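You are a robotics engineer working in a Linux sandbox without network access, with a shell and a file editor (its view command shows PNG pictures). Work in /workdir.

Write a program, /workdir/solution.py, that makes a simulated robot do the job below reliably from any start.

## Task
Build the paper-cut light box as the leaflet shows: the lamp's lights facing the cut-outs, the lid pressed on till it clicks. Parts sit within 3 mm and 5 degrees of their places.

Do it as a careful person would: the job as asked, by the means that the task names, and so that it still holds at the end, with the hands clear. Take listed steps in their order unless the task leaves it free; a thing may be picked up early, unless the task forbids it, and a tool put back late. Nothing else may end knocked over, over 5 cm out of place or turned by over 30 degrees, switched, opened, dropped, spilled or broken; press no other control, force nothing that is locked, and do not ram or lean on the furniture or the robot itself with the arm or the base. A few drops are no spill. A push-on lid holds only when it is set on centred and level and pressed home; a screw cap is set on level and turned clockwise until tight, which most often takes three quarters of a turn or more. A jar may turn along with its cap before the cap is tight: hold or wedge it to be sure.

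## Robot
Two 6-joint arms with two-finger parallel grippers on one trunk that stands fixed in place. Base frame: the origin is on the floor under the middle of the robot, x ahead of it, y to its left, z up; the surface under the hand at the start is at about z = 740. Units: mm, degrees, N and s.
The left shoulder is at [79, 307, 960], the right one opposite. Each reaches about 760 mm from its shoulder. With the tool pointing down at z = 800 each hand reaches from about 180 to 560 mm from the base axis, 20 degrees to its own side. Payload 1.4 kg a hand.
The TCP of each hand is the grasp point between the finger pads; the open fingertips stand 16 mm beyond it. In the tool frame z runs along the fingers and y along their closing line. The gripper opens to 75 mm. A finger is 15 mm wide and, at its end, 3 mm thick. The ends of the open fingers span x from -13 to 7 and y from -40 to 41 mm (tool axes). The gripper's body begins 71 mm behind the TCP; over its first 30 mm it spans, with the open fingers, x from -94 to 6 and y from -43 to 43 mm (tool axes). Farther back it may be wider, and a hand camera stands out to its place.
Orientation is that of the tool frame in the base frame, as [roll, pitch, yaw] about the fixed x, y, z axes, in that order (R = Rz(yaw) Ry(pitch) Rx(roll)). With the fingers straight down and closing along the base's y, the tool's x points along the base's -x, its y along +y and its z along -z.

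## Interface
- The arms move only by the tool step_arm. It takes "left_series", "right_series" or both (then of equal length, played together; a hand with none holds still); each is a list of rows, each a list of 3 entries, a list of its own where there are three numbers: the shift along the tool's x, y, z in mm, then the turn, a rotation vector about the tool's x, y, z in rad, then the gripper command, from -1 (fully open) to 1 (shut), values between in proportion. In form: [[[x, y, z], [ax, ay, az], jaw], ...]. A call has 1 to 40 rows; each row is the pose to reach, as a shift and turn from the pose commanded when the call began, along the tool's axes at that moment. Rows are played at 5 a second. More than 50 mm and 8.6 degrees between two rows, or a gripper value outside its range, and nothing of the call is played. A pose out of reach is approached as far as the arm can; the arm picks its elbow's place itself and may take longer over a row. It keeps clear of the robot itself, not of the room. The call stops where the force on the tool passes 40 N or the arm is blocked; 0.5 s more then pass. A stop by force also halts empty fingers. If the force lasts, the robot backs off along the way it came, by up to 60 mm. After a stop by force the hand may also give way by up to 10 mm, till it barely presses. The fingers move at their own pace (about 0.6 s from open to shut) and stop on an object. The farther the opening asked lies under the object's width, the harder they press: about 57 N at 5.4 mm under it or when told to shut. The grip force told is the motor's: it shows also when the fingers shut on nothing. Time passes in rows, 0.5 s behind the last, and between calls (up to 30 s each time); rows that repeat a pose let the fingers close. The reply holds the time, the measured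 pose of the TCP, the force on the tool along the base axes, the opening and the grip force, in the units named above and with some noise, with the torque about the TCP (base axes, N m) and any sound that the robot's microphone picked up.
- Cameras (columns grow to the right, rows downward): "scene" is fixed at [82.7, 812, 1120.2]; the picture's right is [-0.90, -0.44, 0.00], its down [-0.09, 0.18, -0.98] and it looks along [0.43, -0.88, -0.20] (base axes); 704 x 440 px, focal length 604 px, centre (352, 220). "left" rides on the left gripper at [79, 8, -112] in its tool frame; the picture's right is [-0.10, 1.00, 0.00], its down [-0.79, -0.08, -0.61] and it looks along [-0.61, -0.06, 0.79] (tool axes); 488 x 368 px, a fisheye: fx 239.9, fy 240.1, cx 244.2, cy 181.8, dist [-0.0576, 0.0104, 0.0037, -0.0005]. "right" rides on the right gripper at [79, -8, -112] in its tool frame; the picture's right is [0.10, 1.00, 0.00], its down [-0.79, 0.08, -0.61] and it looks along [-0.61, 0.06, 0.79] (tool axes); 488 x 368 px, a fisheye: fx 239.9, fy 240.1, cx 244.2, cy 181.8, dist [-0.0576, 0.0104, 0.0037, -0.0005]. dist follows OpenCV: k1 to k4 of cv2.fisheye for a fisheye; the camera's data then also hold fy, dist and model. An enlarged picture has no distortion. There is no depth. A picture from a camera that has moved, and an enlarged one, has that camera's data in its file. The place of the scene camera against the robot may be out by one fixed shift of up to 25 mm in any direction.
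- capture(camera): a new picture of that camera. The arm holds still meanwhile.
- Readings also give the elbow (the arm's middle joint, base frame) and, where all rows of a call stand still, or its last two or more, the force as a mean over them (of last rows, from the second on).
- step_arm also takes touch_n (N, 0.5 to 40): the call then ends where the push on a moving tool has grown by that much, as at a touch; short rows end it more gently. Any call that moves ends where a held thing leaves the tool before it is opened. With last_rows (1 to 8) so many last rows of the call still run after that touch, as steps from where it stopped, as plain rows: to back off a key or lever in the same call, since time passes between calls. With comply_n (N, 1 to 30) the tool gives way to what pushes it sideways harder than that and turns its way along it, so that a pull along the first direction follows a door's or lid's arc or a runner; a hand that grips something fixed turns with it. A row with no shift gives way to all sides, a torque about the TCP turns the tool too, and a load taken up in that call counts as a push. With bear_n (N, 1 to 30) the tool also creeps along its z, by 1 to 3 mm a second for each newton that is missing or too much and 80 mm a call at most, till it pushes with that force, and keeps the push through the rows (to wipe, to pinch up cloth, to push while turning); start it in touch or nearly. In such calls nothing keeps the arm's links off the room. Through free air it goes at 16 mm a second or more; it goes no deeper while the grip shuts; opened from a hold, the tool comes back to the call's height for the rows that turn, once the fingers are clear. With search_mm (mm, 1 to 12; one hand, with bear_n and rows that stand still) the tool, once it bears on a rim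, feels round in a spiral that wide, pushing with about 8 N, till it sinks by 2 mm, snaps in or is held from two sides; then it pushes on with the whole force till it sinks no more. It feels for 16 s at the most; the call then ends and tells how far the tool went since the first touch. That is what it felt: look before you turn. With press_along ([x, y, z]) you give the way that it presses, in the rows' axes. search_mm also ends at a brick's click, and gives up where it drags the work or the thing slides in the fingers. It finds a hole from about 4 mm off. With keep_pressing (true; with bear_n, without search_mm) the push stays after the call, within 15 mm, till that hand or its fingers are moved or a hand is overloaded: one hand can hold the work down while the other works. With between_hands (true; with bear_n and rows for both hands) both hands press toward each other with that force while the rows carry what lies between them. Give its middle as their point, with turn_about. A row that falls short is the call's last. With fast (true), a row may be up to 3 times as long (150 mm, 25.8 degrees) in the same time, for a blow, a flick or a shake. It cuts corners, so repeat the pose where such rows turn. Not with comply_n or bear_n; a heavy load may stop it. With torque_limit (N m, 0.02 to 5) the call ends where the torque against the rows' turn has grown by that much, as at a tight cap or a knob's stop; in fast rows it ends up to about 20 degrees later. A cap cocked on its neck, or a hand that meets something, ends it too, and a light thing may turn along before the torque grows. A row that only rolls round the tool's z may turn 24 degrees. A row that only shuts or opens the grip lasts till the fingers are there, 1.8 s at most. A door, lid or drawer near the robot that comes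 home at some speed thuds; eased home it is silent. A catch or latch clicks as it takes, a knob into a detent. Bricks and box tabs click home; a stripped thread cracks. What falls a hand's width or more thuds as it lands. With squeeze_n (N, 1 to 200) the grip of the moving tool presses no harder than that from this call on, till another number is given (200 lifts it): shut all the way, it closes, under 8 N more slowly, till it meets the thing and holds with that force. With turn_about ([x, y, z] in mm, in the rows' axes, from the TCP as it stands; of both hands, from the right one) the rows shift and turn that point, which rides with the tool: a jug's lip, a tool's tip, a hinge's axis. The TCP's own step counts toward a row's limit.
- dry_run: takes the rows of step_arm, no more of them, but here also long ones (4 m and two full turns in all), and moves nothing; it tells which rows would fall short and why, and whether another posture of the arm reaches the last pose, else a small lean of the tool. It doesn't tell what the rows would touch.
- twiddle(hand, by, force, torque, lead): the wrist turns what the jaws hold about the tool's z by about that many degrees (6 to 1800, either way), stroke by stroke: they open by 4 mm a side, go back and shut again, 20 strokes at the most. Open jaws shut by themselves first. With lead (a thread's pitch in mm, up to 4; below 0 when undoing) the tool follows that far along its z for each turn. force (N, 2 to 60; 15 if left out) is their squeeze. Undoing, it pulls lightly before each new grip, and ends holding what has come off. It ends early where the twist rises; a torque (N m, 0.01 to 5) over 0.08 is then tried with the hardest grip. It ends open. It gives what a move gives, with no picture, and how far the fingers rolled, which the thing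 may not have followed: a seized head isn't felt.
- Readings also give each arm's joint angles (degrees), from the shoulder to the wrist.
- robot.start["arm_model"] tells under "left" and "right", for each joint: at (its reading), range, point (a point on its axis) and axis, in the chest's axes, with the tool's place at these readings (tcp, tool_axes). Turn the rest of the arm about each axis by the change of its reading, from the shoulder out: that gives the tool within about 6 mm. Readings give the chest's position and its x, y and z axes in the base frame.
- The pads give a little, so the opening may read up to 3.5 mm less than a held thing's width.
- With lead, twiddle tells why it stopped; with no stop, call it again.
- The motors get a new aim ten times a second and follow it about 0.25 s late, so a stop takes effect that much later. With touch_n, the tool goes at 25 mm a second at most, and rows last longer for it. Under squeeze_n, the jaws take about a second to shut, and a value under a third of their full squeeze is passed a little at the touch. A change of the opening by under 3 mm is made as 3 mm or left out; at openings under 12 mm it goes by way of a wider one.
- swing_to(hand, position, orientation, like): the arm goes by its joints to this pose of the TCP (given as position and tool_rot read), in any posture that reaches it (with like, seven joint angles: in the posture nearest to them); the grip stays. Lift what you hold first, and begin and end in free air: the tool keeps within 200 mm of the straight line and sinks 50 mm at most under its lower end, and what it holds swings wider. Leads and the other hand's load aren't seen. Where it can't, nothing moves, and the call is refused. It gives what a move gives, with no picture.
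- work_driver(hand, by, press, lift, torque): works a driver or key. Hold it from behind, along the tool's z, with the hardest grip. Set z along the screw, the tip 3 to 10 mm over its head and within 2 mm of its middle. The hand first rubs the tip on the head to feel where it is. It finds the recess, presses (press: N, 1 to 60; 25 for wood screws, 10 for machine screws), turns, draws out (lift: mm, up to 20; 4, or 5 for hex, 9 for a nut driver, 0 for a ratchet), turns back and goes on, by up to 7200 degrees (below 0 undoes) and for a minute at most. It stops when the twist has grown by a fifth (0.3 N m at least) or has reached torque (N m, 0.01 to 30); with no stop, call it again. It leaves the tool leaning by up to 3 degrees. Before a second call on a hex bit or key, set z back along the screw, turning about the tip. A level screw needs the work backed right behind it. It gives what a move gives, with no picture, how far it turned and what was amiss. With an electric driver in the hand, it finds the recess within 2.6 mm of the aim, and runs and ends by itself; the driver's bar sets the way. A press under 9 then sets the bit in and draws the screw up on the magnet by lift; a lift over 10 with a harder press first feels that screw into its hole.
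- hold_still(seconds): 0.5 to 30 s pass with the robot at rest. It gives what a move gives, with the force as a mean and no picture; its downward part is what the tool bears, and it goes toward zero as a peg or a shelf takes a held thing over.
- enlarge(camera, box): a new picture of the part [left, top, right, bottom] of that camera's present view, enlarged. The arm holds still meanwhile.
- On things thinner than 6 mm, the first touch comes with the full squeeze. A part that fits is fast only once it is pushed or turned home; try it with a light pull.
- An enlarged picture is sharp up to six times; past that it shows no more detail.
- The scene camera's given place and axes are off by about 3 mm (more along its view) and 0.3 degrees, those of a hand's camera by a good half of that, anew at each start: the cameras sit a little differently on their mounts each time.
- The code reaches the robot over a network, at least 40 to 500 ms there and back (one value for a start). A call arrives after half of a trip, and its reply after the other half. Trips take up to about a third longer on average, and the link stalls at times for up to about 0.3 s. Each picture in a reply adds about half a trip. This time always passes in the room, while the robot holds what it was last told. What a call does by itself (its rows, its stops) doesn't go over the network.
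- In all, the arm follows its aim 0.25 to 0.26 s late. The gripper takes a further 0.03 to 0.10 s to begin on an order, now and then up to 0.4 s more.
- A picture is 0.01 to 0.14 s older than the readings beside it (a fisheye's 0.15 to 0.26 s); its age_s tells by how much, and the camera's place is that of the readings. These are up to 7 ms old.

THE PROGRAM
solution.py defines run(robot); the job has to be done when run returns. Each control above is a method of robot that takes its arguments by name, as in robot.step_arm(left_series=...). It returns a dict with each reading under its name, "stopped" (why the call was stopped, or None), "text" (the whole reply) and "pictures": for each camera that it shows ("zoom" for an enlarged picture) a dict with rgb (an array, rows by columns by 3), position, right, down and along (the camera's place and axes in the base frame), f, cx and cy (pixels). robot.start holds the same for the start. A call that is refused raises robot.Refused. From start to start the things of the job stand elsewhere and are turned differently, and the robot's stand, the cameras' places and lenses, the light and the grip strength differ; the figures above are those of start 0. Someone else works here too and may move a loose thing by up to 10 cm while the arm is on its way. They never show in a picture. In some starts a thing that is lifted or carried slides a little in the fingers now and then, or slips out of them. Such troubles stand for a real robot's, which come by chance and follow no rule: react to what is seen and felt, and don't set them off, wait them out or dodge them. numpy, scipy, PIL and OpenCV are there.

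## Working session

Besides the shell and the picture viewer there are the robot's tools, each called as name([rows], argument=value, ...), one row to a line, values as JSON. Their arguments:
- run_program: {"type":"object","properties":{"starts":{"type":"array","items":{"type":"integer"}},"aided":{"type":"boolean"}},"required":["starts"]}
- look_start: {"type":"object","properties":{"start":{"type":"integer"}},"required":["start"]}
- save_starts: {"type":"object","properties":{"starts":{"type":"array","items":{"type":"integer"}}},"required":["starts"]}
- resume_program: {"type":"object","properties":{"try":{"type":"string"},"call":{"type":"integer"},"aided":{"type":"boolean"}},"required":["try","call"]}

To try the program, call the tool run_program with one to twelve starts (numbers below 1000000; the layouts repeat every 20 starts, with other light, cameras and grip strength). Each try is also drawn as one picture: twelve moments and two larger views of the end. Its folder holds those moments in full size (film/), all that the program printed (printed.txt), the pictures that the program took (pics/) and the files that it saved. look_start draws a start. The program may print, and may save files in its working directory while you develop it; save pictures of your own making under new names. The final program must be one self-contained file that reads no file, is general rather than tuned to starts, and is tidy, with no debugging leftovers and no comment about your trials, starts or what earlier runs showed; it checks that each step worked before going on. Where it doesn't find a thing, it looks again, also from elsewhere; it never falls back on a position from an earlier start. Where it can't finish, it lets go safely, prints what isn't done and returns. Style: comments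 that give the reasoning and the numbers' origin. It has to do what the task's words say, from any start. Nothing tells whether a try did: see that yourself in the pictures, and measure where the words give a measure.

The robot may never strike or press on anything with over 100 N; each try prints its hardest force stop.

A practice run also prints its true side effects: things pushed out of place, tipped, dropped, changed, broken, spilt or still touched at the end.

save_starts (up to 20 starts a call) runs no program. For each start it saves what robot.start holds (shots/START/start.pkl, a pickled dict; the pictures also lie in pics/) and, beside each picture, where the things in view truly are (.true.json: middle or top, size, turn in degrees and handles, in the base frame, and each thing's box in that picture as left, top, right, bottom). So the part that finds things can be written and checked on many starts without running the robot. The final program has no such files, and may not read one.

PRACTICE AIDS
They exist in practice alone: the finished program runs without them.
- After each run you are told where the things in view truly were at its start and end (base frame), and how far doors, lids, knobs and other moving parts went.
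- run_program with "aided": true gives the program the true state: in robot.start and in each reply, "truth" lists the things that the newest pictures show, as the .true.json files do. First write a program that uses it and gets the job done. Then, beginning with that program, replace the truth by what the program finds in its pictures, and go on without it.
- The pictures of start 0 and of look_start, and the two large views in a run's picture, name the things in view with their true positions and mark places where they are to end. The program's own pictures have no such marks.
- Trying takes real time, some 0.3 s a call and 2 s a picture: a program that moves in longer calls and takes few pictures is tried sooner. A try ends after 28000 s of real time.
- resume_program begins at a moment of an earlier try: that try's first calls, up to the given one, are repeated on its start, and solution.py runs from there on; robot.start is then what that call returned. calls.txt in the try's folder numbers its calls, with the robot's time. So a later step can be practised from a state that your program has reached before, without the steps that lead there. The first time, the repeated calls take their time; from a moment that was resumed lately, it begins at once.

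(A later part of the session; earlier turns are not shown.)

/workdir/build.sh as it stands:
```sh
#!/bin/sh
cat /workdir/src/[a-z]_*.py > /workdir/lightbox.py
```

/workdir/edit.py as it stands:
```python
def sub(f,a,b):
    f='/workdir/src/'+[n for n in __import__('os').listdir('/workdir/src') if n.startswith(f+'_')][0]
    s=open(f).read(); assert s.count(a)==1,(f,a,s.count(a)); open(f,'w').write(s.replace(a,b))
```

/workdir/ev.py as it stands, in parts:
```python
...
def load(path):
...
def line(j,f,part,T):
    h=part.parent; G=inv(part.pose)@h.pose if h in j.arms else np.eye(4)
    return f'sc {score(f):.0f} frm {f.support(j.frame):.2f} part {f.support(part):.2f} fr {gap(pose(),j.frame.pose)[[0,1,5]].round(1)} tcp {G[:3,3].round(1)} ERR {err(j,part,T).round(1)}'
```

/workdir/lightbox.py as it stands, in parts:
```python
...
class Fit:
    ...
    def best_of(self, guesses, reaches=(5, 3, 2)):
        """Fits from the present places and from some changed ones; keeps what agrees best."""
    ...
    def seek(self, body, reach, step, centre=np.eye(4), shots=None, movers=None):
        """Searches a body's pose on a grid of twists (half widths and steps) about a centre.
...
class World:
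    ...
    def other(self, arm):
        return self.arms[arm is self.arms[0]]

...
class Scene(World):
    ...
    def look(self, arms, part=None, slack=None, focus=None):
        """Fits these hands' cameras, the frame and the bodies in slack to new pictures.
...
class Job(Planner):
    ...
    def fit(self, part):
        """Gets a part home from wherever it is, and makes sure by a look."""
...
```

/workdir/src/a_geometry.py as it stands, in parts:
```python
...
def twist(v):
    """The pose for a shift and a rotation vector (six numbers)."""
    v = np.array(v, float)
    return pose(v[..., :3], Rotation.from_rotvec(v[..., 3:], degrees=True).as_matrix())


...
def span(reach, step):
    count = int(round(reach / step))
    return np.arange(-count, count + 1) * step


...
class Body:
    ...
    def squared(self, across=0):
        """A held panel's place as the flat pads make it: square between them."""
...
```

```bash
cd /workdir && cat src/f_plan.py src/g_job.py
```

```text
# ------------------------------------------------------------------------------ choosing grips
# A grip is the tool's pose in the frame of the part. Costs are in points: one is worth 8 mm
# more of a slide into the slot.

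APPROACH, LIFT, HOVER = 35, 30, RIM + 18


def panel_grips(shape):
    """Ways to pinch a panel by the faces of its solid top or side band, and their costs.

    All are square to the faces: a holder leaves a panel only 2.5 degrees of play.
    """
    _, half_wide, high = shape.hull[1]
    side, lean, along, depth = grid((-1, 1), span(88, 4), span(60, 10), (4, 9, 14)).T
    R = turn(0, lean) @ turn(2, 90 * side) @ DOWN
    grips = pose(np.c_[0 * along, along, high - depth] - R @ [0, 0, 16], R)
    pad = grid(np.arange(-43, 7, 2), [0], np.arange(-19, 16, 2))
    pad = pad[pad[:, 0] > pad[:, 2] - 21]              # a finger's face is a triangle
    _, y, z = np.moveaxis(abs(moved(grips, pad)), -1, 0)
    area = 4 * ((y < half_wide) & (z < high) & ((z > high - 16) | (y > half_wide - 13))).sum(1)
    balls = gripper_balls(0, shape.thickness + 14)
    room = block_distance(moved(grips, balls[:, :3]), pose(), shape.hull) - balls[:, 3]
    good = (room[:, balls[:, 2] < -40].min(1) > 6) & (room[:, -1] > 30) & (area > 200)
    # The last ball is the camera. The nearer and thicker the panel, the more it hides from it.
    hiding = shape.thickness / room[good, -1]
    return grips[good], 500 / area[good] + abs(grips[good, 1, 3]) / 60 + 12 * hiding


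def board_grip(side):
    """The grip on the outer blocks of the front holder on an arm's side. Leaning out by 32
    degrees, the gripper passes both the cut-out that stands there and the mat by 10 mm."""
    R = turn(0, -32 * side) @ turn(2, 90 * side) @ DOWN
    return pose([HOLDERS[1][0], side * (HOLDERS[1][1] + 45), 15] - R @ [0, 0, 8], R)


def release_heights(part, frame, grips):
    """How high in the frame a panel has to be let go. The fingers stay over the rim: between
    two cut-outs they would have no room to open."""
    balls = gripper_balls(0, part.shape.thickness + 14)
    centres, heights = moved(grips, balls[:, :3]), np.arange(FLOOR, 80, 2)
    room = np.array([(block_distance(centres + [0, 0, height], pose(), frame.shape.hull)
                      - balls[:, 3]).min(1) for height in heights])
    release = heights[np.minimum((room < 4).sum(0), len(heights) - 1)]
    # A camera that hangs below the fingers has to stay over the holders.
    return np.maximum(release, HOLDER_HEIGHT + 12 - (centres[..., 2] - balls[:, 3]).min(1))


def strain(room):
    """A cost for little leeway in the joints; under 6 degrees is too little to correct in."""
    return np.where(room < 6, np.inf, np.maximum(18 - room, 0) ** 2 / 20)


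class Planner(Scene):
    """Chooses the arm and the grip for each part."""

    def seated(self):
        return [body for body in self.bodies if body.parent is self.frame]

    def seat_pose(self, part, height):
        """A part's pose over its place. The lid fits both ways round; the nearer is taken."""
        if part is self.lid:
            facing = self.frame.pose[:3, 0] @ part.pose[:3, 0]
            return raised(self.frame.pose @ pose(R=turn(2, 0 if facing > 0 else 180)), height)
        x = LAMP_BAY if part is self.lamp else SLOTS[self.cards.index(part)]
        return raised(self.frame.pose @ pose([x, 0, 0]), height)

    def pose_cost(self, arm, tools, opening, ignore):
        """For each sequence of tool poses: the strain, or infinity if it is too tight there."""
        q = arm.joints_at(np.array(tools))
        # Swung far inward, an arm leaves the other one no room to look on.
        cost = strain(leeway(q).min(0)) + np.maximum(q[..., 0].max(0) - 50, 0) / 4
        for row in q:
            able = np.isfinite(cost)
            room = self.clearance(arm, row[able], opening, ignore, parked=True)
            cost[able] += np.where(room < 8, np.inf, np.maximum(25 - room, 0) / 8)
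        return cost

    def plan(self, part):
        """The arm and the grip that serve best for taking a part and for seating it, if any."""
        if part is self.lid:           # the fingers close level on the knob
            heading, lean = grid(np.arange(0, 360, 10), span(50, 5)).T
            R = turn(2, heading) @ turn(1, lean) @ DOWN
            grips = pose([0, 0, KNOB_MIDDLE] - R @ [-2.5, 0, 6], R)
            # The hand's camera has to stand out past the plate to see the frame below it.
            eyes = moved(grips, [self.arms[0].mount[:3, 3] * [1, 0, 1]])[:, 0]
            overhang = (abs(eyes) - part.shape.hull[1])[:, :2].max(1)
            holding = abs(lean) / 8 + np.maximum(32 - overhang, 0) / 4
            release = np.full(len(grips), RIM - 15)
        else:
            grips, holding = panel_grips(part.shape)
            release = release_heights(part, self.frame, grips)
        taking = [part.pose @ raised(grips, height) for height in (0, APPROACH)]
        seating = [self.seat_pose(part, height) @ grips for height in (HOVER, release)]
        thickness, box = part.shape.thickness, (part, self.frame, *self.seated())
        costs = np.array([holding + release / 8
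                          + self.pose_cost(arm, taking, thickness + 38, (part,))
                          + self.pose_cost(arm, seating, thickness + 16, box) for arm in self.arms])
        side, best = np.unravel_index(costs.argmin(), costs.shape)
        return (self.arms[side], grips[best]) if np.isfinite(costs.min()) else None


# ------------------------------------------------------------------------------------ the job

IN_HOLDER = [.3, 1, .1, .1, 1, .2]     # slacks of a panel: it has 0.8 mm of play in its holder,
IN_HAND = [1.5, 4, 4, 3, 1, 1]         # may turn and slide between the pads,
IN_SLOT = [1, 1, 3, 1, .3, .3]         # and is guided in the frame
LID_IN_HAND = [2, 2, 2, 3, 3, 3]

# By the arms' lengths, the back holders can be gripped square only while the board's middle is
# under 440 mm from the robot. A board farther off is drawn nearer for the work.
FARTHEST, HANDY, NEAREST = 440, 405, 350

# A gate is where a part's underside has to be in line: the height to start from, the gate's own,
# how far to keep toward the window there, and the height to end at. The lamp has only 1 mm of
# play to the back wall, so it passes the rim farther forward and is lined up again inside.
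CARD_GATES = [(RIM + 5, RIB_TOP - 3, 0, RIB_TOP - 7)]
LAMP_GATES = [(RIM + 5, RIM, 1.2, RIM - 4.5), (RIM - 4, RIB_TOP - 1, 0, RIB_TOP - 7)]
LID_GATES = [(RIM + 5, RIM - 1, 0, RIM - 4.5)]
TRIES = 5


class Job(Planner):
    """Builds the box."""

    def __init__(self, robot):
        super().__init__(robot)
        self.fitted = []
        self.clicked = False
        self.taken_from = None         # the pose in which the part in hand stood
        self.board_place = None        # how far from the robot the board lay at first

    # ---- gripping

    def close_in(self, arm, part, grip, slack):
        """Lowers the open fingers round a part, correcting by the hand's own camera.

        Says whether the part was there.
        """
        arm.opening = part.shape.thickness + 36
        self.go(arm, part.pose @ raised(grip, APPROACH))
        for height in (15, 0, 0):
            expected = part.pose
            fit = self.look([arm], part, slack)
            if fit.support(part) < LIKELY - .1 or norm(gap(expected, part.pose)[:3]) > 15:
                arm.glide(raised(arm.pose, APPROACH))
                return False
            tool = part.pose @ raised(grip, height)
            if norm(gap(arm.pose, tool)[:3]) > 8:
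                arm.glide(tool)
            # Across the fingers it has to be right, along them less so.
            probes = np.array([[0, 0, 10], [-45, 0, -10], [0, 0, -45]])
            arm.settle(Goal(tool, probes, tool, [2, 1.2, 2]), 3)
        return True

    def clasp(self, arm, part):
        """Shuts the fingers and checks that they stop flat on the part; the pads give a little."""
        thickness = part.shape.thickness
        if not thickness / 5 < arm.grip(0) < 1.15 * thickness:
            self.release(arm, thickness + 36)
            raise Trouble(f'the fingers missed the {part.name}')

    def release(self, arm, opening, height=APPROACH):
        if arm.load:
            arm.load.attach(None)
        arm.grip(opening)
        arm.glide(raised(arm.pose, height), free=False)

    def reach_for(self, part):
        """The arm and the grip for a part. If there is none, the board is drawn nearer first."""
        choice = self.plan(part)
        if choice is None and part.parent is None and self.board_pose[0, 3] > NEAREST:
            self.slide_board(self.board_pose[0, 3] - 35)
            choice = self.plan(part)
        if choice is None:
            raise Trouble(f'the {part.name} is out of reach')
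        return choice

    def take(self, part):
        """Grips a panel in its holder, or the lid on the mat."""
        for _ in range(3):
            arm, grip = self.reach_for(part)
            expected = part.pose
            if self.close_in(arm, part, grip, {part: STANDING if part is self.lid else IN_HOLDER}):
                break
            if part.parent is None and norm(gap(expected, part.pose)[:3]) < 15:
                self.find_loose(part)
        else:
            raise Trouble(f'the {part.name} is not seen where it stood')
        self.clasp(arm, part)
        if part.parent is None:
            self.taken_from = part.pose
        part.attach(arm)
        arm.doubt[1:4, 0, 0] += .1     # its weight adds to the sag
        if part is not self.lid:
            part.place = part.squared()

    def lift(self, part):
        """Draws a held part straight up, clear of the holder or the frame."""
        arm, height = part.parent, part.pose[2, 3]
        at_frame = norm((part.pose - self.frame.pose)[:2, 3]) < 60
        rise = (HOVER if at_frame else LIFT) - height
        if rise > 3:
            arm.glide(raised(arm.pose, rise), step=4, free=False)

    def put_back(self, part):
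        """Sets a held part down where it was taken, lining it up just over the holder."""
        arm = part.parent
        for _ in range(3):
            self.lift(part)
            self.go(arm, raised(self.taken_from, LIFT) @ inv(part.place))
            for _ in range(3):
                self.look([arm], part, {part: IN_HAND})
                tool = raised(self.taken_from, HOLDER_HEIGHT + 4) @ inv(part.place)
                arm.settle(self.carrying(part, tolerance=[.8, 2, 2], tool=tool))
            arm.glide(self.taken_from @ inv(part.place), step=3, free=False)
            if part.pose[2, 3] < HOLDER_HEIGHT / 2:
                break
        self.release(arm, part.shape.thickness + 36)
        part.place = self.taken_from

    # ---- moving the board

    def slide_board(self, place):
        """Slides the board to a distance from the robot, with a hand on each front holder."""
        for arm in self.arms:
            if not self.close_in(arm, self.board, board_grip(arm.side), {}):
                raise Trouble('the holders are not to be seen')
            self.clasp(arm, self.board)
        distance = place - self.board_pose[0, 3]
        starts = np.array([arm.pose for arm in self.arms])
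        # The hands take turns. A step of 15 mm turns the board by less than 2 degrees.
        for done in np.linspace(0, distance, 2 + int(abs(distance) / 15))[1:]:
            for arm, start in zip(self.arms, starts):
                arm.glide(pose([done, 0, 0]) @ start, step=4, free=False)
        before, after = starts[:, :3, 3], np.array([arm.pose[:3, 3] for arm in self.arms])
        left, right = (after - before) * [1, 1, 0]
        yaw = np.degrees((right[0] - left[0]) / norm(before[0] - before[1]))
        middle = before.mean(0)
        self.move_board(pose(middle + (left + right) / 2, turn(2, yaw)) @ pose(-middle))
        for arm in self.arms:
            arm.grip(self.board.shape.thickness + 36)
        fit = self.look(self.arms, slack={self.frame: NUDGED})
        for arm in self.arms:          # up till the fingers are over the cut-out between them
            arm.glide(raised(arm.pose, 115), free=False)
        if fit.support(self.board) < SURE or abs(place - self.board_pose[0, 3]) > 20:
            raise Trouble('the board did not slide as far as it should')

    # ---- putting a part in

    def carrying(self, part, height=None, tolerance=1, tool=None):
        """The goal that holds a part over its place, judged at its lower corners and above them."""
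        marks = np.r_[part.shape.corners[::2], [[0, 0, 30]]]
        tool = self.seat_pose(part, height) @ inv(part.place) if tool is None else tool
        return Goal(tool, moved(part.place, marks), self.frame.pose, tolerance)

    def mouth(self, part):
        """Points round the rim where a part goes in."""
        width = max(8, part.shape.hull[1, 0])
        return moved(self.seat_pose(part, RIM), grid((-width, width), span(68, 34), [1]))

    def measure(self, part, closely=False):
        """Looks with both hands at a part and the frame. Says whether both were made out."""
        slack = IN_HAND if part.parent in self.arms else IN_SLOT
        slack = {part: LID_IN_HAND if part is self.lid else slack, self.frame: NUDGED}
        focus = np.r_[self.mouth(part), moved(part.pose, .7 * part.shape.corners)]
        fit = self.look(self.arms, part, slack, focus if closely else None)
        return min(fit.support(part), fit.support(self.frame)) > LIKELY

    def look_on(self, arm, part):
        """Puts a hand where it sees a part's face, the rim and the slots from a slant."""
        targets = np.r_[self.mouth(part), moved(part.pose, part.shape.points[::12]),
                        moved(self.frame.pose, grid((-49, 49), span(78, 39), [RIM + 1]))]
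        self.watch(arm, targets,
                   lambda way: -6 * (abs(way[:, 0]) - .65) ** 2 - 7 * (way[:, 2] - .52) ** 2)

    def bring_over(self, part):
        """Carries a part over its place, with the other hand looking on."""
        arm = part.parent
        for attempt in range(4):
            if self.carrying(part, HOVER, 8).miss(arm) > 1:
                self.go(arm, self.carrying(part, HOVER).tool)
            self.look_on(self.other(arm), part)
            if self.measure(part, closely=True):
                if self.carrying(part, HOVER, 25).miss(arm) < 1:
                    return
            elif attempt == 1:
                self.find_loose(self.frame)
        raise Trouble(f'the {part.name} is not seen over the frame')

    def poised(self, part, start, gate, forward):
        """The goal from which the shoulder alone lowers a part exactly through a gate's height."""
        arm = part.parent
        q = arm.joints_at(pose([-forward, 0, 0]) @ self.carrying(part, gate).tool)
        tool = arm.tool_at(q - (start - gate) * arm.descent(q, part.place[:3, 3]))
        return self.carrying(part, start, [.8, .6 if part is self.lamp else 1, 2], tool)

    def line_up(self, part, *way):
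        """Corrects a part's place till a new look finds it within a third of what is caught."""
        arm = part.parent
        if self.poised(part, *way).miss(arm) > 4:
            arm.glide(self.poised(part, *way).tool, step=4)
        for leniency in (1.2, 1.3, 1.5, 1.7, 1.9, 2.2):
            arm.settle(self.poised(part, *way), 8)
            if self.poised(part, *way).miss(arm) > 5:  # it must be resting on something
                return False
            if self.measure(part, closely=True) and self.poised(part, *way).miss(arm) < leniency:
                return True
        return False

    def dip(self, part, gate, end):
        """Lowers a part by the shoulder alone, which hardly scatters sideways and pushes with
        a few newtons only. Says whether the part's underside got through the gate."""
        arm = part.parent
        for extra in (0, 0, 2, 4, 7):  # the chamfers need a little push: 0.5 N for each mm
            above = part.pose[2, 3] - end
            if above > 1.2 + extra / 4:
                step = (above + extra) * arm.descent(arm.q, part.place[:3, 3])
                arm.follow(arm.q + np.outer([.25, .5, .75, 1], step), free=False)
        return moved(part.pose, part.shape.corners[::2])[:, 2].max() < max(gate, end + 3)

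    def enter(self, part):
        """Takes a part through its gates. Says whether it got through all."""
        gates = LID_GATES if part is self.lid else LAMP_GATES if part is self.lamp else CARD_GATES
        return all(self.line_up(part, start, gate, forward) and self.dip(part, gate, end)
                   for start, gate, forward, end in gates)

    def slide_down(self, part):
        """Lowers a panel in its slot. Says whether it went on, and in the right slot.

        That is checked after the first 30 mm: from deeper down, a panel that is drawn out again
        may wedge and lift the light frame.
        """
        arm = part.parent
        release = release_heights(part, self.frame, inv(part.place)[None])[0]
        first = max(RIB_TOP - 30, release)
        arm.glide(self.carrying(part, first).tool, step=4, free=False)
        if not self.measure(part) or self.carrying(part, first, [5, 6, 12]).miss(arm) > 1:
            return False
        for _ in range(2):
            if part.pose[2, 3] > release + 6:
                arm.glide(self.carrying(part, release).tool, step=4, free=False)
                self.measure(part)
        return True

    def press_lid(self, lid):
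        """Presses the lid, whose lip is in the rim, ever harder. Says whether it clicked."""
        arm, snaps = lid.parent, self.snaps
        self.measure(lid)
        if self.carrying(lid, RIM - 4, 3).miss(arm) > 1:
            return False
        rest = arm.q
        for newtons in range(3, 34, 3):                # push fits take 6 to 30 N
            if arm.press(rest, newtons)['stopped'] or self.snaps > snaps:
                break
        arm.press(arm.q, 0)
        self.clicked = self.snaps > snaps
        return self.clicked

    def home_pose(self, part):
        return self.seat_pose(part, RIM - LID_LIP if part is self.lid else FLOOR)

    def is_home(self, part):
        """Looks whether a part sits in its place.

        The frame leaves a part that is home about 1 mm of play. The look, good to 4 mm inside
        the frame, has to tell it from one that hangs or that sits in the next slot, 13 mm off.
        """
        if not self.measure(part, closely=True) or (part is self.lid and not self.clicked):
            return False
        error = gap(self.home_pose(part), part.pose)
        return norm(error[:3]) < 6 and norm(error[3:]) < 3

    def insert(self, part):
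        """Takes a part, brings it into the frame and lets go of it there."""
        self.take(part)
        arm, finish = part.parent, self.press_lid if part is self.lid else self.slide_down
        for _ in range(4):
            self.lift(part)
            self.bring_over(part)
            if self.enter(part) and finish(part):
                break
        else:
            raise Trouble(f'the {part.name} does not go into its place')
        part.attach(None)
        part.place = self.home_pose(part)              # a panel slides the rest by its weight
        part.attach(self.frame)
        self.release(arm, part.shape.thickness + (30 if part is self.lid else 13), 30)

    def trace(self, part):
        """Notes where a part that slipped out has most likely landed: straight below."""
        place, (x, y) = part.pose[:3, 3], part.pose[:2, 0]
        if norm(place[:2] - self.home_pose(part)[:2, 3]) < 6:
            part.place = self.home_pose(part)
            part.attach(self.frame)
        elif norm(place[:2] - self.taken_from[:2, 3]) < 15:
            part.place = self.taken_from
        else:
            part.place = pose(place * [1, 1, 0], turn(2, np.degrees(np.arctan2(y, x))))

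    def fit(self, part):
        """Gets a part home from wherever it is, and makes sure by a look."""
        if part.parent is self.frame:                  # a second look, from other places
            for arm in self.arms:
                self.look_on(arm, part)
            if self.is_home(part):
                return
        if not self.clicked:           # a lid that has clicked would lift the whole box
            self.insert(part)
        if not self.is_home(part):
            raise Trouble(f'the {part.name} is not seen in its place')

    # ---- the order of the work

    def withdraw(self):
        """Sets down what is held, lets go and draws both hands back."""
        for arm in self.arms:
            if arm.load:
                self.put_back(arm.load)
            elif arm.opening == 0:
                self.release(arm, 60)
        for arm in self.arms:
            self.park(arm)

    def attempt(self, step, *arguments):
        """Does a step. After trouble it starts over with free hands and a fresh look."""
        for tries in range(1, TRIES + 1):
            try:
                if tries > 1:
                    self.withdraw()
                    if self.board_place and self.overview().support(self.board) < LIKELY:
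                        self.find_board()
                return step(*arguments)
            except Trouble as trouble:
                if isinstance(trouble, Dropped):
                    self.trace(trouble.part)
                if tries == TRIES:
                    raise
                print(f'Trying again, because {trouble}.')

    def parts(self):
        return [*self.cards, self.lamp, self.lid]

    def build(self):
        self.attempt(self.survey)
        self.board_place = self.board_pose[0, 3]
        if self.board_place > FARTHEST:
            self.attempt(self.slide_board, HANDY)
        for part in self.parts():
            self.attempt(self.fit, part)
            self.fitted.append(part)

    def tidy_up(self):
        """Frees the hands and puts the board back, just short of the leaflet behind it."""
        if self.board_place and self.board_place - self.board_pose[0, 3] > 25:
            self.attempt(self.withdraw)
            self.attempt(self.slide_board, self.board_place - 5)
        self.attempt(self.withdraw)


def run(robot):
    job = Job(robot)
    try:
        job.build()
    except Trouble as trouble:
        missing = ', '.join(part.name for part in job.parts() if part not in job.fitted)
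        print(f'Not fitted: {missing}, because {trouble}.')
    try:
        job.tidy_up()
    except Trouble as trouble:
        print(f'Not tidied up, because {trouble}.')
```

```bash
cd /workdir && cat ev.py t44.py t45.py t46.py dev.py wrapper.py show.sh; cat t21.py
```

```text
# re-run looks from saved pre-look states and compare with the truth
from dev import *
import glob
def load(path):
    blob,calls,T=pickle.load(open(path,'rb')); j,arms,part,slack,focus=pickle.loads(blob)
    P={}
    for n,k,o in calls:
        p=list(o['pictures'].values())[0] if n=='enlarge' else o['pictures'][k['camera']]
        P[n,k['camera']]={**p,'rgb':cv2.imdecode(p['png'],1)}
    for a in j.arms:
        a.shoot=lambda a=a:Shot(a,P['capture',a.name])
        a.enlarge=lambda w,fo,a=a:[Shot(a,P['enlarge',a.name])] if ('enlarge',a.name) in P else []
    j.board.shape=board_shape(); j.frame.shape=frame_shape(); j.lamp.shape=lamp_shape(); j.lid.shape=lid_shape()
    for c,s in zip(j.cards,SILLS):
        if c.name!='cut-out': c.shape=card_shape(s)
    return j,arms,part,slack,focus,T
def err(j,part,T):
    p=[t for k,t in T.items() if k.startswith(part.name) or k.endswith(part.name) or part.name+' panel' in k]
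    if not p or 'light box frame' not in T: return np.full(3,np.nan)
    F=T['light box frame']; yaw=np.degrees(np.arctan2(*(j.board_pose@j.frame.pose)[[1,0],0]))
    true=turn(2,-yaw)@(np.array(p[0]['centre'])-F['centre'])+[0,0,58]
    return moved(inv(j.frame.pose)@part.pose,[part.shape.hull.mean(0)])[0]-true
def score(f):
    return sum(f.agree.values())-.4*sum(f.seen.values())
def line(j,f,part,T):
    h=part.parent; G=inv(part.pose)@h.pose if h in j.arms else np.eye(4)
    return f'sc {score(f):.0f} frm {f.support(j.frame):.2f} part {f.support(part):.2f} fr {gap(pose(),j.frame.pose)[[0,1,5]].round(1)} tcp {G[:3,3].round(1)} ERR {err(j,part,T).round(1)}'
from ev import *
for arg in sys.argv[1:]:
    s,n=arg.split(':'); j,arms,part,slack,focus,T=load(f'runs/020_start{s}/pre/{int(n):03d}.pkl')
    t=time.time(); f=j.look(arms,part,slack,focus); print(arg,part.name,f'{time.time()-t:.0f}s',line(j,f,part,T),flush=True)
    hand=part.parent; t=time.time()
    for k in range(2):
        f.seek(part,(4,0,0,0,3,3),(.5,1,1,1,.4,.4),pose(inv(part.place)[:3,3]),shots=[s for s in f.shots if s.arm is hand])
        G=inv(part.pose)@hand.pose
        print('     ',f'{time.time()-t:.0f}s',line(j,f,part,T),np.degrees(G[0,[0,2]]).round(1),flush=True)
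from t38 import *
for arg in sys.argv[1:]:
    s,n=arg.split(':'); j,arms,part,slack,focus,T=load(f'runs/020_start{s}/pre/{int(n):03d}.pkl')
    G=inv(part.pose)@part.parent.pose; print('before',G[:3,3],np.degrees(G[0,[0,2]]))
    f=j.look(arms,part,slack,focus); print(arg,part.name,line(j,f,part,T),flush=True)
    hand=part.parent; bodies=j.bodies; rg=np.random.default_rng(0)
    g=Fit(j,f.shots,{part:[4,4,4,3,3,3]}); vis=g.visible; g.visible=lambda sh:[v for v in vis(sh) if v[1] is part]
    st=g.state(); R=[(g.refine((3,2)),g.state())]; print('now',R[0][0])
    c=pose([0,0,50])
    for k in range(150):
        part.place=st[part]@c@twist(rg.normal(size=6)*[2,1.5,1.5,.7,1.5,1.5])@inv(c); R.append((g.refine((4,3,2,2)),g.state()))
    R.sort(key=lambda r:-r[0])
    for sc,x in R[:40:6]:
        g.restore(x); G=inv(part.pose)@hand.pose; print(round(sc),G[:3,3],np.degrees(G[0,[0,2]]),err(j,part,T))
    g.restore(R[0][1]); f.refine((3,2)); print(line(j,f,part,T)); view(f)
import re,glob,collections,numpy as np
for d in sorted(glob.glob('runs/020_*')+glob.glob('runs/018_*')):
    out=collections.defaultdict(list); key=None
    for l in open(d+'/dev.txt'):
        m=re.match(r'== (\w+).* c\d+ (\w+) th (\S+) cam (\w+)',l)
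        if m: key=(m[2][0],m[1][:4],m[4][0]+str(round(float(m[3]))))
        m=re.search(r' lr .*part ([\d.]+)/(\d+) .*tcp \[ *(\S+)',l)
        if m and int(m[2])>300 and key[1]!='lid': out[key].append((float(m[3]),float(m[1])))
    print(d[-3:],*[f'{k[0]}:{k[2]}={np.median(v,0)[0]*(1 if k[2][0]=="l" else -1)*(1 if float(k[2][1:])>0 else -1):.1f}({np.median(v,0)[1]:.2f})' for k,v in sorted(out.items())])
import sys,time,pickle,os; sys.path.insert(0,'/workdir')
import lightbox as lb
from lightbox import *
from mont import mont
np.set_printoptions(precision=2,suppress=True,linewidth=200)
def overlay(fit,shot,s=1):
    im=cv2.resize(shot.rgb[...,::-1],None,fx=s,fy=s,interpolation=cv2.INTER_CUBIC)
    for v in fit.visible([shot]):
        f,n,off,st,sh=fit.match(v,2)
        for a,w,o in zip(shot.project(moved(v[1].pose,v[2])),st,off):
            cv2.circle(im,tuple(((a+.5)*s).astype(int)),1 if s>1 else 0,(0,255,0) if w>.3 and abs(o)<shot.zoom**.6 else (0,0,255),-1)
    return im
def desc(G): return f'th {np.degrees(np.arctan2(G[1,2],-G[2,2])):.1f} cam {"top" if G[2,0]>0 else "low"} tcp {G[:3,3].round(1)}'
class Replay:
    class Refused(Exception): pass
        s.log=pickle.load(open(path,'rb')); s.start=s.log[0][2]; s.i=0
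    def __getattr__(s,n):
        def f(**k):
            s.i+=1
            if s.i>=len(s.log) or s.log[s.i][0]!=n: raise EOFError(f'replay ends at {s.i} {n}')
            o=dict(s.log[s.i][2])
            if 'pictures' in o: o['pictures']={c:{**p,'rgb':cv2.imdecode(p['png'],1)} if 'png' in p else p for c,p in o['pictures'].items()}
            return o
        return f
def things(o):
    t=o.get('truth') or []
    return t.get('things',[]) if isinstance(t,dict) else t
class Rec:
    def __init__(s,r): s.r=r; s.start=r.start; s.log=[('start',{},r.start)]; s.Refused=r.Refused; s.i=0; s.truth={}
    def __getattr__(s,n):
        def f(**k):
            o=getattr(s.r,n)(**k); s.i+=1
            c=dict(o)
            if c.get('pictures'): c['pictures']={a:{**{x:y for x,y in p.items() if x!='rgb'},'png':cv2.imencode('.png',p['rgb'])[1]} for a,p in o['pictures'].items()}
            s.log.append((n,k,c))
            for t in things(o): s.truth[t['name']]=t
            if o.get('stopped'): print('   STOPPED',s.i,o['stopped'])
            for l in o.get('text','').split('\n'):
                if any(w in l.lower() for w in('sound','click','thud','heard','short','note')): print('   TEXT',s.i,l)
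            return o
        return f
def instrument(j,rec,folder='.'):
    n=[0]; os.makedirs(folder+'/fits',exist_ok=True); t0=time.time()
    def wrap(o,name,after=None,before=None):
        g=getattr(o,name,None)
        if g is None: return
        def f(*a,**k):
            if before: before(*a,**k)
            r=g(*a,**k)
            if after: after(r,*a,**k)
            return r
        setattr(o,name,f)
    def looked(f,arms,part=None,slack=None,focus=None):
        n[0]+=1
        ims=[overlay(f,s) for s in f.shots]
        cv2.imwrite(f'{folder}/fits/{n[0]:03d}.jpg',np.hstack([np.pad(i,((0,488-i.shape[0]),(0,488-i.shape[1]),(0,0))) for i in ims]),[cv2.IMWRITE_JPEG_QUALITY,88])
        s=f'   [{n[0]} c{rec.i}] '+''.join(a.name[0] for a in arms)+f' brd {f.support(j.board):.2f} frm {f.support(j.frame):.2f} {gap(pose(),j.frame.pose)[[0,1,5]].round(1)} anc {[int(f.anchors[a]) for a in arms]}'
        if part and part is not j.board:
            s+=f' part {f.support(part):.2f}/{f.seen[part]:.0f}'
            if len(arms)==2: s+=f' seat {gap(j.seat_pose(part,0),part.pose).round(1)}'
            else: s+=f' at {gap(pose(),part.pose).round(1)}'
            h=part.parent if part.parent in arms else arms[0] if len(arms)==1 else None
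            if h: G=inv(part.pose)@h.pose; s+=f' {desc(G)} n {np.degrees(G[0,[0,2]]).round(1)} w {h.width}'
        T=getattr(rec,'truth',{}); p=[t for k,t in T.items() if part and part is not j.board and (k.startswith(part.name) or k.endswith(part.name) or part.name+' panel' in k)]
        if p and len(arms)==2 and 'light box frame' in T:
            F=T['light box frame']; p=p[0]; yaw=np.degrees(np.arctan2(*(j.board_pose@j.frame.pose)[[1,0],0]))
            true=turn(2,-yaw)@(np.array(p['centre'])-F['centre'])+[0,0,58]
            err=moved(inv(j.frame.pose)@part.pose,[part.shape.hull.mean(0)])[0]-true
            s+=f' ERR {err.round(1)}'+(' BIG' if abs(err).max()>2.2 else '')
        print(s)
    wrap(j,'look',looked)
    wrap(j,'search_near',before=lambda b,*a:print('    search',b.name,f'{a[1].support(b):.2f}'))
    wrap(j,'search_mat',lambda r,b,*a:print('    mat',b.name,r,gap(pose(),b.pose).round(1)))
    wrap(j,'plan',lambda r,p:print(f'== {p.name} t={time.time()-t0:.0f} c{rec.i}',*((r[0].name,desc(r[1])) if r else [None])))
    wrap(j,'slide_board',lambda r,p:print('board',gap(pose(),j.board_pose)),before=lambda p:print(f'== slide to {p:.0f} c{rec.i}'))
    wrap(j,'move_board',lambda r,s:print('  board moved',gap(pose(),s)))
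    wrap(j,'survey',lambda r:print('board',gap(pose(),j.board_pose),[(c.name,c.pose[:2,3]) for c in j.cards]))
    for m in ('line_up','dip','slide_down','press_lid','close_in'): wrap(j,m,lambda r,*a,m=m:None if r else print('  FAIL',m))
    wrap(j,'dip',lambda r,p,*a:print('  dip',gap(j.seat_pose(p,0),p.pose).round(1),f'c{rec.i}'))
    for a in j.arms:
        c0=[0]
        wrap(a,'settle',lambda r,g,*x,a=a,c0=c0:print(f'    settle {c0[1]:.1f}->{g.miss(a):.1f} in {rec.i-c0[0]}',a.trail.T.round(1).tolist() if g.miss(a)>1 else ''),before=lambda g,*x,a=a,c0=c0:c0.__setitem__(slice(None),[rec.i,g.miss(a)]))
        wrap(a,'grip',lambda r,o,a=a:print('  grip',a.name,o,'->',r,f'c{rec.i}'))
        wrap(a,'press',lambda r,q,nw,a=a:print('  press',nw,r.get(a.name+'_mean force'),(a.q-q).round(1)))
    wrap(j,'route',lambda r,a,*x,**k:None if r else print('  no route',a.name))
def state(run,n):
    j,f,part=pickle.load(open(f'{run}/states/{n:03d}.pkl','rb'))
    for s in f.shots: s.tones=s.tones.astype(np.float32)
    return j,f,part
import sys; sys.path.insert(0,'/workdir')
from dev import *
import traceback,shutil
def run(robot):
    shutil.copy('/workdir/lightbox.py','code.py')
    out=sys.stdout; sys.stdout=open('dev.txt','w',buffering=1)
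    r=Rec(robot); t=time.time(); J=lb.Job
    def make(robot):
        j=J(robot); instrument(j,r); return j
    lb.Job=make
    try: lb.run(r)
    except Exception: print(traceback.format_exc())
    pickle.dump(r.log,open('log.pkl','wb')); print('END time',round(time.time()-t),'calls',r.i)
    sys.stdout=out
    L=open('dev.txt').read().split('\n')
    print(*[l[:150] for l in L if l.startswith(('Try','Not','END','Traceback'))][-8:],sep='\n'); print('fails',sum('FAIL' in l for l in L),'big',sum('BIG' in l for l in L))
#!/bin/sh
# compact view of a dev log
sed -e 's/cam //' -e 's/  */ /g' -e 's/\[ /[/g' -e 's/ \]/]/g' | cut -c1-${1:-200}
# replay a run with its own code and keep the state before each look, with the pictures and the truth
import sys,os,pickle,importlib.util
run=sys.argv[1]
spec=importlib.util.spec_from_file_location('lightbox',run+'/code.py'); m=importlib.util.module_from_spec(spec); sys.modules['lightbox']=m; spec.loader.exec_module(m)
from dev import *
run=sys.argv[1]; r=Replay(run+'/log.pkl'); j=Job(r); os.makedirs(run+'/pre',exist_ok=True); n=[0]
look=j.look
def keep(arms,part=None,slack=None,focus=None):
    n[0]+=1; i=r.i
    j.robot=None; del j.look
    blob=pickle.dumps((j,arms,part,slack,focus))
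    j.robot=r; j.look=keep
    f=look(arms,part,slack,focus)
    calls=r.log[i+1:r.i+1]; T={}
    for c in calls:
        for t in things(c[2]): T[t['name']]=t
    pickle.dump((blob,calls,T),open(f'{run}/pre/{n[0]:03d}.pkl','wb'))
    return f
j.look=keep
try: j.build()
except Exception as e: print(e)
print(run,n)
```

```bash
cd /workdir && cat edit.py && cat > t47.py <<'EOF'
# compare the old and new rival search on saved looks
from ev import *
def new_rivals(self, fit, part, centre):
    for arm in self.arms:
        places = centre @ twist(self.random.normal(size=(3, 6))) @ inv(centre) @ arm.place
        fit.best_of([{arm: place} for place in places], (8, 6, 4, 3, 2, 2))
    hand = part.parent
    if hand in self.arms:
        fit.seek(part, (12, 12, 12, 0, 0, 0), [1.5] * 6, movers=(part, hand),
                 shots=[shot for shot in fit.shots if shot.arm is not hand])
    if hand in self.arms and part is not self.lid:
        places = [part.squared(across) for across in span(4.5, 1.5)]
        fit.best_of([{part: places[3], hand: part.pose @ inv(places[3])}]
                    + [{part: place} for place in places])
def new2(self, fit, part, centre):
    for arm in self.arms:
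        places = centre @ twist(self.random.normal(size=(3, 6))) @ inv(centre) @ arm.place
        fit.best_of([{arm: place} for place in places], (8, 6, 4, 3, 2, 2))
    hand = part.parent
    if hand in self.arms:
        fit.seek(part, (12, 12, 12, 0, 0, 0), [1.5] * 6, movers=(part, hand),
                 shots=[shot for shot in fit.shots if shot.arm is not hand])
    if hand in self.arms and part is not self.lid:
        places = [part.squared(across) for across in span(4.5, 1.5)]
        fit.best_of([{part: place, hand: part.pose @ inv(place)} for place in places]
                    + [{part: place} for place in places])
for arg in sys.argv[1:]:
    s,n=arg.split(':')
    for name,fn in (('old',None),('new',new_rivals),('new2',new2)):
        j,arms,part,slack,focus,T=load(f'runs/020_start{s}/pre/{int(n):03d}.pkl')
        if fn: j.try_rivals=lambda *a,fn=fn:fn(j,*a)
        t=time.time(); f=j.look(arms,part,slack,focus); print(arg,part.name,name,f'{time.time()-t:.0f}s',line(j,f,part,T),'across',part.place[1,3].round(1),flush=True)
EOF
python t47.py 318:14 318:15 318:16 318:17
```

```text
def sub(f,a,b):
    f='/workdir/src/'+[n for n in __import__('os').listdir('/workdir/src') if n.startswith(f+'_')][0]
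    s=open(f).read(); assert s.count(a)==1,(f,a,s.count(a)); open(f,'w').write(s.replace(a,b))
318:14 fir tree old 20s sc 951 frm 0.85 part 0.57 fr [60.   0.5 -0.1] tcp [ -1.   -2.4 101.5] ERR [ 3.1  1.1 -1.3] across -1.0
318:14 fir tree new 19s sc 1044 frm 0.86 part 0.77 fr [59.9  0.7 -0.1] tcp [ 3.  -1.3 98.9] ERR [ 0.2 -0.5  1.2] across -3.2
318:14 fir tree new2 28s sc 1044 frm 0.86 part 0.77 fr [59.9  0.7 -0.1] tcp [ 3.  -1.3 98.9] ERR [ 0.2 -0.5  1.2] across -3.2
318:15 fir tree old 17s sc 949 frm 0.85 part 0.56 fr [60.1  0.5 -0.1] tcp [ -0.2  -1.8 101.1] ERR [ 1.5  0.5 -1.5] across -3.0
318:15 fir tree new 20s sc 1034 frm 0.86 part 0.77 fr [60.   0.6 -0.1] tcp [ 3.  -1.2 99.1] ERR [-0.  -0.2  0.4] across -3.2
318:15 fir tree new2 21s sc 1034 frm 0.86 part 0.77 fr [60.   0.6 -0.1] tcp [ 3.  -1.2 99.1] ERR [-0.  -0.2  0.4] across -3.2
318:16 fir tree old 16s sc 972 frm 0.86 part 0.56 fr [59.6  0.8 -0.1] tcp [ -0.2  -1.8 100.7] ERR [ 2.1  0.  -1.1] across -3.2
318:16 fir tree new 16s sc 1050 frm 0.86 part 0.78 fr [59.7  0.7 -0.1] tcp [ 3.  -1.3 98.9] ERR [ 0.7 -0.6  0.7] across -3.3
318:16 fir tree new2 23s sc 1050 frm 0.86 part 0.78 fr [59.7  0.7 -0.1] tcp [ 3.  -1.3 98.9] ERR [ 0.7 -0.6  0.7] across -3.3
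318:17 fir tree old 1s sc 507 frm 0.84 part 0.58 fr [60.2  1.8  0. ] tcp [ -0.2  -1.5 102.3] ERR [ 2.1  0.1 -1.7] across -3.7
318:17 fir tree new 1s sc 507 frm 0.84 part 0.58 fr [60.2  1.8  0. ] tcp [ -0.2  -1.5 102.3] ERR [ 2.1  0.1 -1.7] across -3.7
318:17 fir tree new2 1s sc 507 frm 0.84 part 0.58 fr [60.2  1.8  0. ] tcp [ -0.2  -1.5 102.3] ERR [ 2.1  0.1 -1.7] across -3.7
```

```bash
cd /workdir && python - <<'EOF'
from edit import sub
sub('e','''            # Its own hand sees a panel edge-on, and may have taken one face for the other.
            places = [part.squared(across) for across in (0, -1.5, 1.5)]
            fit.best_of([{part: places[0], hand: part.pose @ inv(places[0])}]
                        + [{part: place} for place in places])
''','''            # Its own hand sees a panel edge-on and may have taken one face for the other; and
            # as the camera sits some mm off on its mount, the panel seems that far off centre.
            fit.best_of([{part: part.squared(), hand: part.pose @ inv(part.squared())}]
                        + [{part: part.squared(across)} for across in span(4.5, 1.5)])
''')
EOF
./build.sh; cat > t48.py <<'EOF'
from ev import *
for arg in sys.argv[1:]:
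    s,n=arg.split(':'); j,arms,part,slack,focus,T=load(f'runs/020_start{s}/pre/{int(n):03d}.pkl')
    t=time.time(); f=j.look(arms,part,slack,focus); print(arg,part.name,f'{time.time()-t:.0f}s',line(j,f,part,T),'across',part.place[1,3].round(1),flush=True)
EOF
grep -h BIG runs/020_start*/dev.txt | wc -l; for d in runs/020_start*; do echo $d; grep BIG $d/dev.txt | sed -e 's/.*\(\[[0-9]* c[0-9]*\]\).*part \([^ ]*\).*\(ERR.*\)/\1 \2 \3/' | tr -s ' ' | head -12; done
```

```text
45
runs/020_start300
[15 c75] 0.70/171 ERR [ 0.1 2.9 -1. ] BIG
[16 c81] 0.69/370 ERR [0.1 4. 3.2] BIG
[18 c95] 0.67/328 ERR [0.7 3.5 2.4] BIG
[20 c107] 0.76/267 ERR [0.8 3.5 1.6] BIG
[42 c224] 0.63/176 ERR [-0.6 -1. 2.4] BIG
[44 c233] 0.63/183 ERR [0.6 0.4 3.1] BIG
[61 c329] 0.72/571 ERR [ 0.7 -2.3 0.3] BIG
[63 c337] 0.67/126 ERR [ 0.6 -1.1 2.9] BIG
runs/020_start307
[35 c180] 0.60/142 ERR [-0.1 -2.7 1.3] BIG
[51 c258] 0.78/629 ERR [ 0.6 -0.9 2.2] BIG
[62 c312] 0.86/258 ERR [-0.3 0.1 2.4] BIG
runs/020_start309
[33 c170] 0.68/153 ERR [-0.4 -2.8 -0.3] BIG
[39 c197] 0.73/406 ERR [ 0.3 -2.2 0.3] BIG
[42 c212] 0.69/85 ERR [-0.5 -2.4 0.4] BIG
[51 c280] 0.78/665 ERR [-0.5 -0.6 2.5] BIG
[52 c292] 0.78/666 ERR [-0.4 -0.7 2.3] BIG
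[53 c299] 0.78/663 ERR [-0.2 -0.3 2.2] BIG
runs/020_start310
[31 c159] 0.70/151 ERR [ 0.2 -2.3 1. ] BIG
[41 c206] 0.60/81 ERR [ 2.3 2.7 -1.9] BIG
[63 c342] 0.70/492 ERR [-0.1 2.4 1.2] BIG
runs/020_start311
[52 c260] 0.71/591 ERR [-0. -0. 2.4] BIG
runs/020_start312
[43 c215] 0.64/59 ERR [-0.3 -2.2 0.9] BIG
[49 c245] 0.76/671 ERR [-0.1 0.4 2.3] BIG
[51 c264] 0.75/671 ERR [-0.4 0.6 2.2] BIG
runs/020_start313
[49 c247] 0.70/728 ERR [ 0.4 -0.9 2.3] BIG
runs/020_start314
runs/020_start315
[26 c138] 0.63/78 ERR [ 2.4 1. -0.2] BIG
[44 c236] 0.66/198 ERR [ 0.2 -0.6 2.3] BIG
[51 c267] 0.67/71 ERR [ 0.7 2.1 -3.2] BIG
[52 c273] 0.63/173 ERR [ 0. -0. 2.6] BIG
runs/020_start316
[55 c282] 0.63/740 ERR [-0.5 0.2 2.7] BIG
[61 c349] 0.67/715 ERR [-2.6 0.5 1.5] BIG
[64 c385] 0.66/712 ERR [-2.3 -0.2 1.6] BIG
[65 c400] 0.67/636 ERR [-1.5 -0.1 3.3] BIG
[69 c429] 0.68/626 ERR [-0.3 -0.7 2.7] BIG
[70 c433] 0.64/211 ERR [ 0.3 -0.3 3.3] BIG
[71 c436] 0.63/74 ERR [-0. -0.1 2.4] BIG
runs/020_start318
[14 c69] 0.57/565 ERR [ 3.1 1.1 -1.3] BIG
[19 c93] 0.69/154 ERR [ 2.3 -0.6 -0.8] BIG
[47 c249] 0.65/110 ERR [ 0.8 -2.4 -0.2] BIG
[55 c296] 0.78/606 ERR [0.2 0.8 2.7] BIG
[56 c303] 0.78/592 ERR [-0.9 0.4 2.5] BIG
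[58 c317] 0.76/592 ERR [-0.5 0.7 2.4] BIG
[67 c365] 0.75/244 ERR [0.2 0.1 2.3] BIG
runs/020_start319
[47 c229] 0.71/783 ERR [0.1 0.1 2.6] BIG
[50 c255] 0.71/783 ERR [0.1 0.4 2.3] BIG
```

```bash
cd /workdir && (python t48.py 300:15 300:16 300:18 300:44 300:61 316:55 316:61 316:64 316:65 316:69 > /tmp/a.txt &) ; python t48.py 310:61 310:62 310:63 310:64 307:51 309:39 315:44 ; sleep 45; cat /tmp/a.txt; cat /tmp/mk.txt | tail -5
```

```text
310:61 lid 13s sc 447 frm 0.81 part 0.72 fr [60.2 -0.9  0.2] tcp [-0.9 -6.1 33.3] ERR [-0.6  1.6  1.6] across -2.1
310:62 lid 13s sc 472 frm 0.82 part 0.76 fr [60.3 -0.7  0.3] tcp [-0.7 -2.5 33. ] ERR [-0.  -0.3  0.2] across -1.6
310:63 lid 16s sc 448 frm 0.82 part 0.70 fr [60.2 -0.8  0.1] tcp [-0.8 -6.1 33.3] ERR [-0.1  2.4  1.2] across -2.1
310:64 lid 13s sc 456 frm 0.83 part 0.75 fr [60.2 -0.9  0.3] tcp [-0.7 -2.5 33.1] ERR [ 0.1 -0.3  1. ] across -1.5
307:51 lamp 16s sc 724 frm 0.81 part 0.78 fr [60.4  0.8 -0.1] tcp [-0.8 -3.6 94. ] ERR [ 0.6 -0.9  2.2] across -1.3
309:39 night sky 20s sc 868 frm 0.77 part 0.73 fr [60.8  0.5 -0.2] tcp [ 0.2  0.6 94.7] ERR [ 0.3 -2.2  0.3] across -0.0
315:44 mountain 8s sc 585 frm 0.73 part 0.66 fr [60.6 -1.6 -0.2] tcp [0. 0. 0.] ERR [ 0.2 -0.6  2.3] across 0.4
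300:15 snowman 4s sc 436 frm 0.71 part 0.70 fr [59.5 -2.1 -0.4] tcp [  0.9 -32.1 104.7] ERR [ 0.1  2.9 -1. ] across -3.0
300:16 snowman 12s sc 926 frm 0.79 part 0.69 fr [59.9 -1.2 -0.2] tcp [0. 0. 0.] ERR [0.1 4.  3.2] across 2.6
300:18 snowman 17s sc 880 frm 0.75 part 0.67 fr [60.  -0.8 -0.1] tcp [0. 0. 0.] ERR [0.7 3.5 2.4] across 2.2
300:44 mountain 13s sc 553 frm 0.71 part 0.63 fr [60.2  0.  -0.3] tcp [0. 0. 0.] ERR [0.6 0.4 3.1] across 0.6
300:61 lamp 21s sc 729 frm 0.78 part 0.72 fr [62.  -1.6 -0.5] tcp [ 2.2  2.8 97.8] ERR [ 0.7 -2.3  0.3] across 0.4
316:55 lamp 17s sc 397 frm 0.80 part 0.63 fr [59.9  0.   0.1] tcp [ 2.2 28.1 93. ] ERR [-0.5  0.2  2.7] across 1.3
316:61 lamp 16s sc 440 frm 0.71 part 0.67 fr [61.6 -2.2  0.3] tcp [ 2.2 25.3 92.3] ERR [-2.6  0.5  1.5] across 1.8
316:64 lamp 8s sc 427 frm 0.71 part 0.66 fr [64.2 -1.1 -0.7] tcp [ 2.4 25.4 92.3] ERR [-2.3 -0.2  1.6] across 2.3
316:65 lamp 12s sc 478 frm 0.76 part 0.67 fr [62.5 -0.7 -0.7] tcp [ 2.6 25.5 92.2] ERR [-1.5 -0.1  3.3] across 2.4
316:69 lamp 11s sc 474 frm 0.76 part 0.68 fr [63.3  0.4 -1.1] tcp [ 0.7 25.5 92.7] ERR [-0.3 -0.7  2.7] across 0.9
runs/020_start307 [63]
Trying again, because the lid slipped out of the fingers.
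runs/020_start309 [67]
runs/020_start311 [65]
runs/020_start310 [69]
```

```bash
cd /workdir && pkill -f t21.py; pkill xargs; sleep 1; pkill -f t21.py; ps aux | grep t21 | head -3; (python dry.py 0 2>&1 | tail -3 > /tmp/d0.txt &); python dry.py 1 2>&1 | tail -3; sleep 20; cat /tmp/d0.txt; cmp wrapper.py solution.py; df -h /workdir | tail -1
```

```text
agent     7212  0.0  0.0   4320  2664 ?        S    08:52   0:00 grep t21
(370, 25) fitted 7 calls 122 no route 0 15s
(420, 125) fitted 7 calls 119 no route 0 11s
(470, 25) fitted 7 calls 171 no route 0 11s
(320, -25) fitted 7 calls 125 no route 0 10s
(520, -75) fitted 7 calls 180 no route 0 18s
(370, -75) fitted 7 calls 118 no route 0 13s
/dev/vda        252G  6.7G   75G   9% /
```

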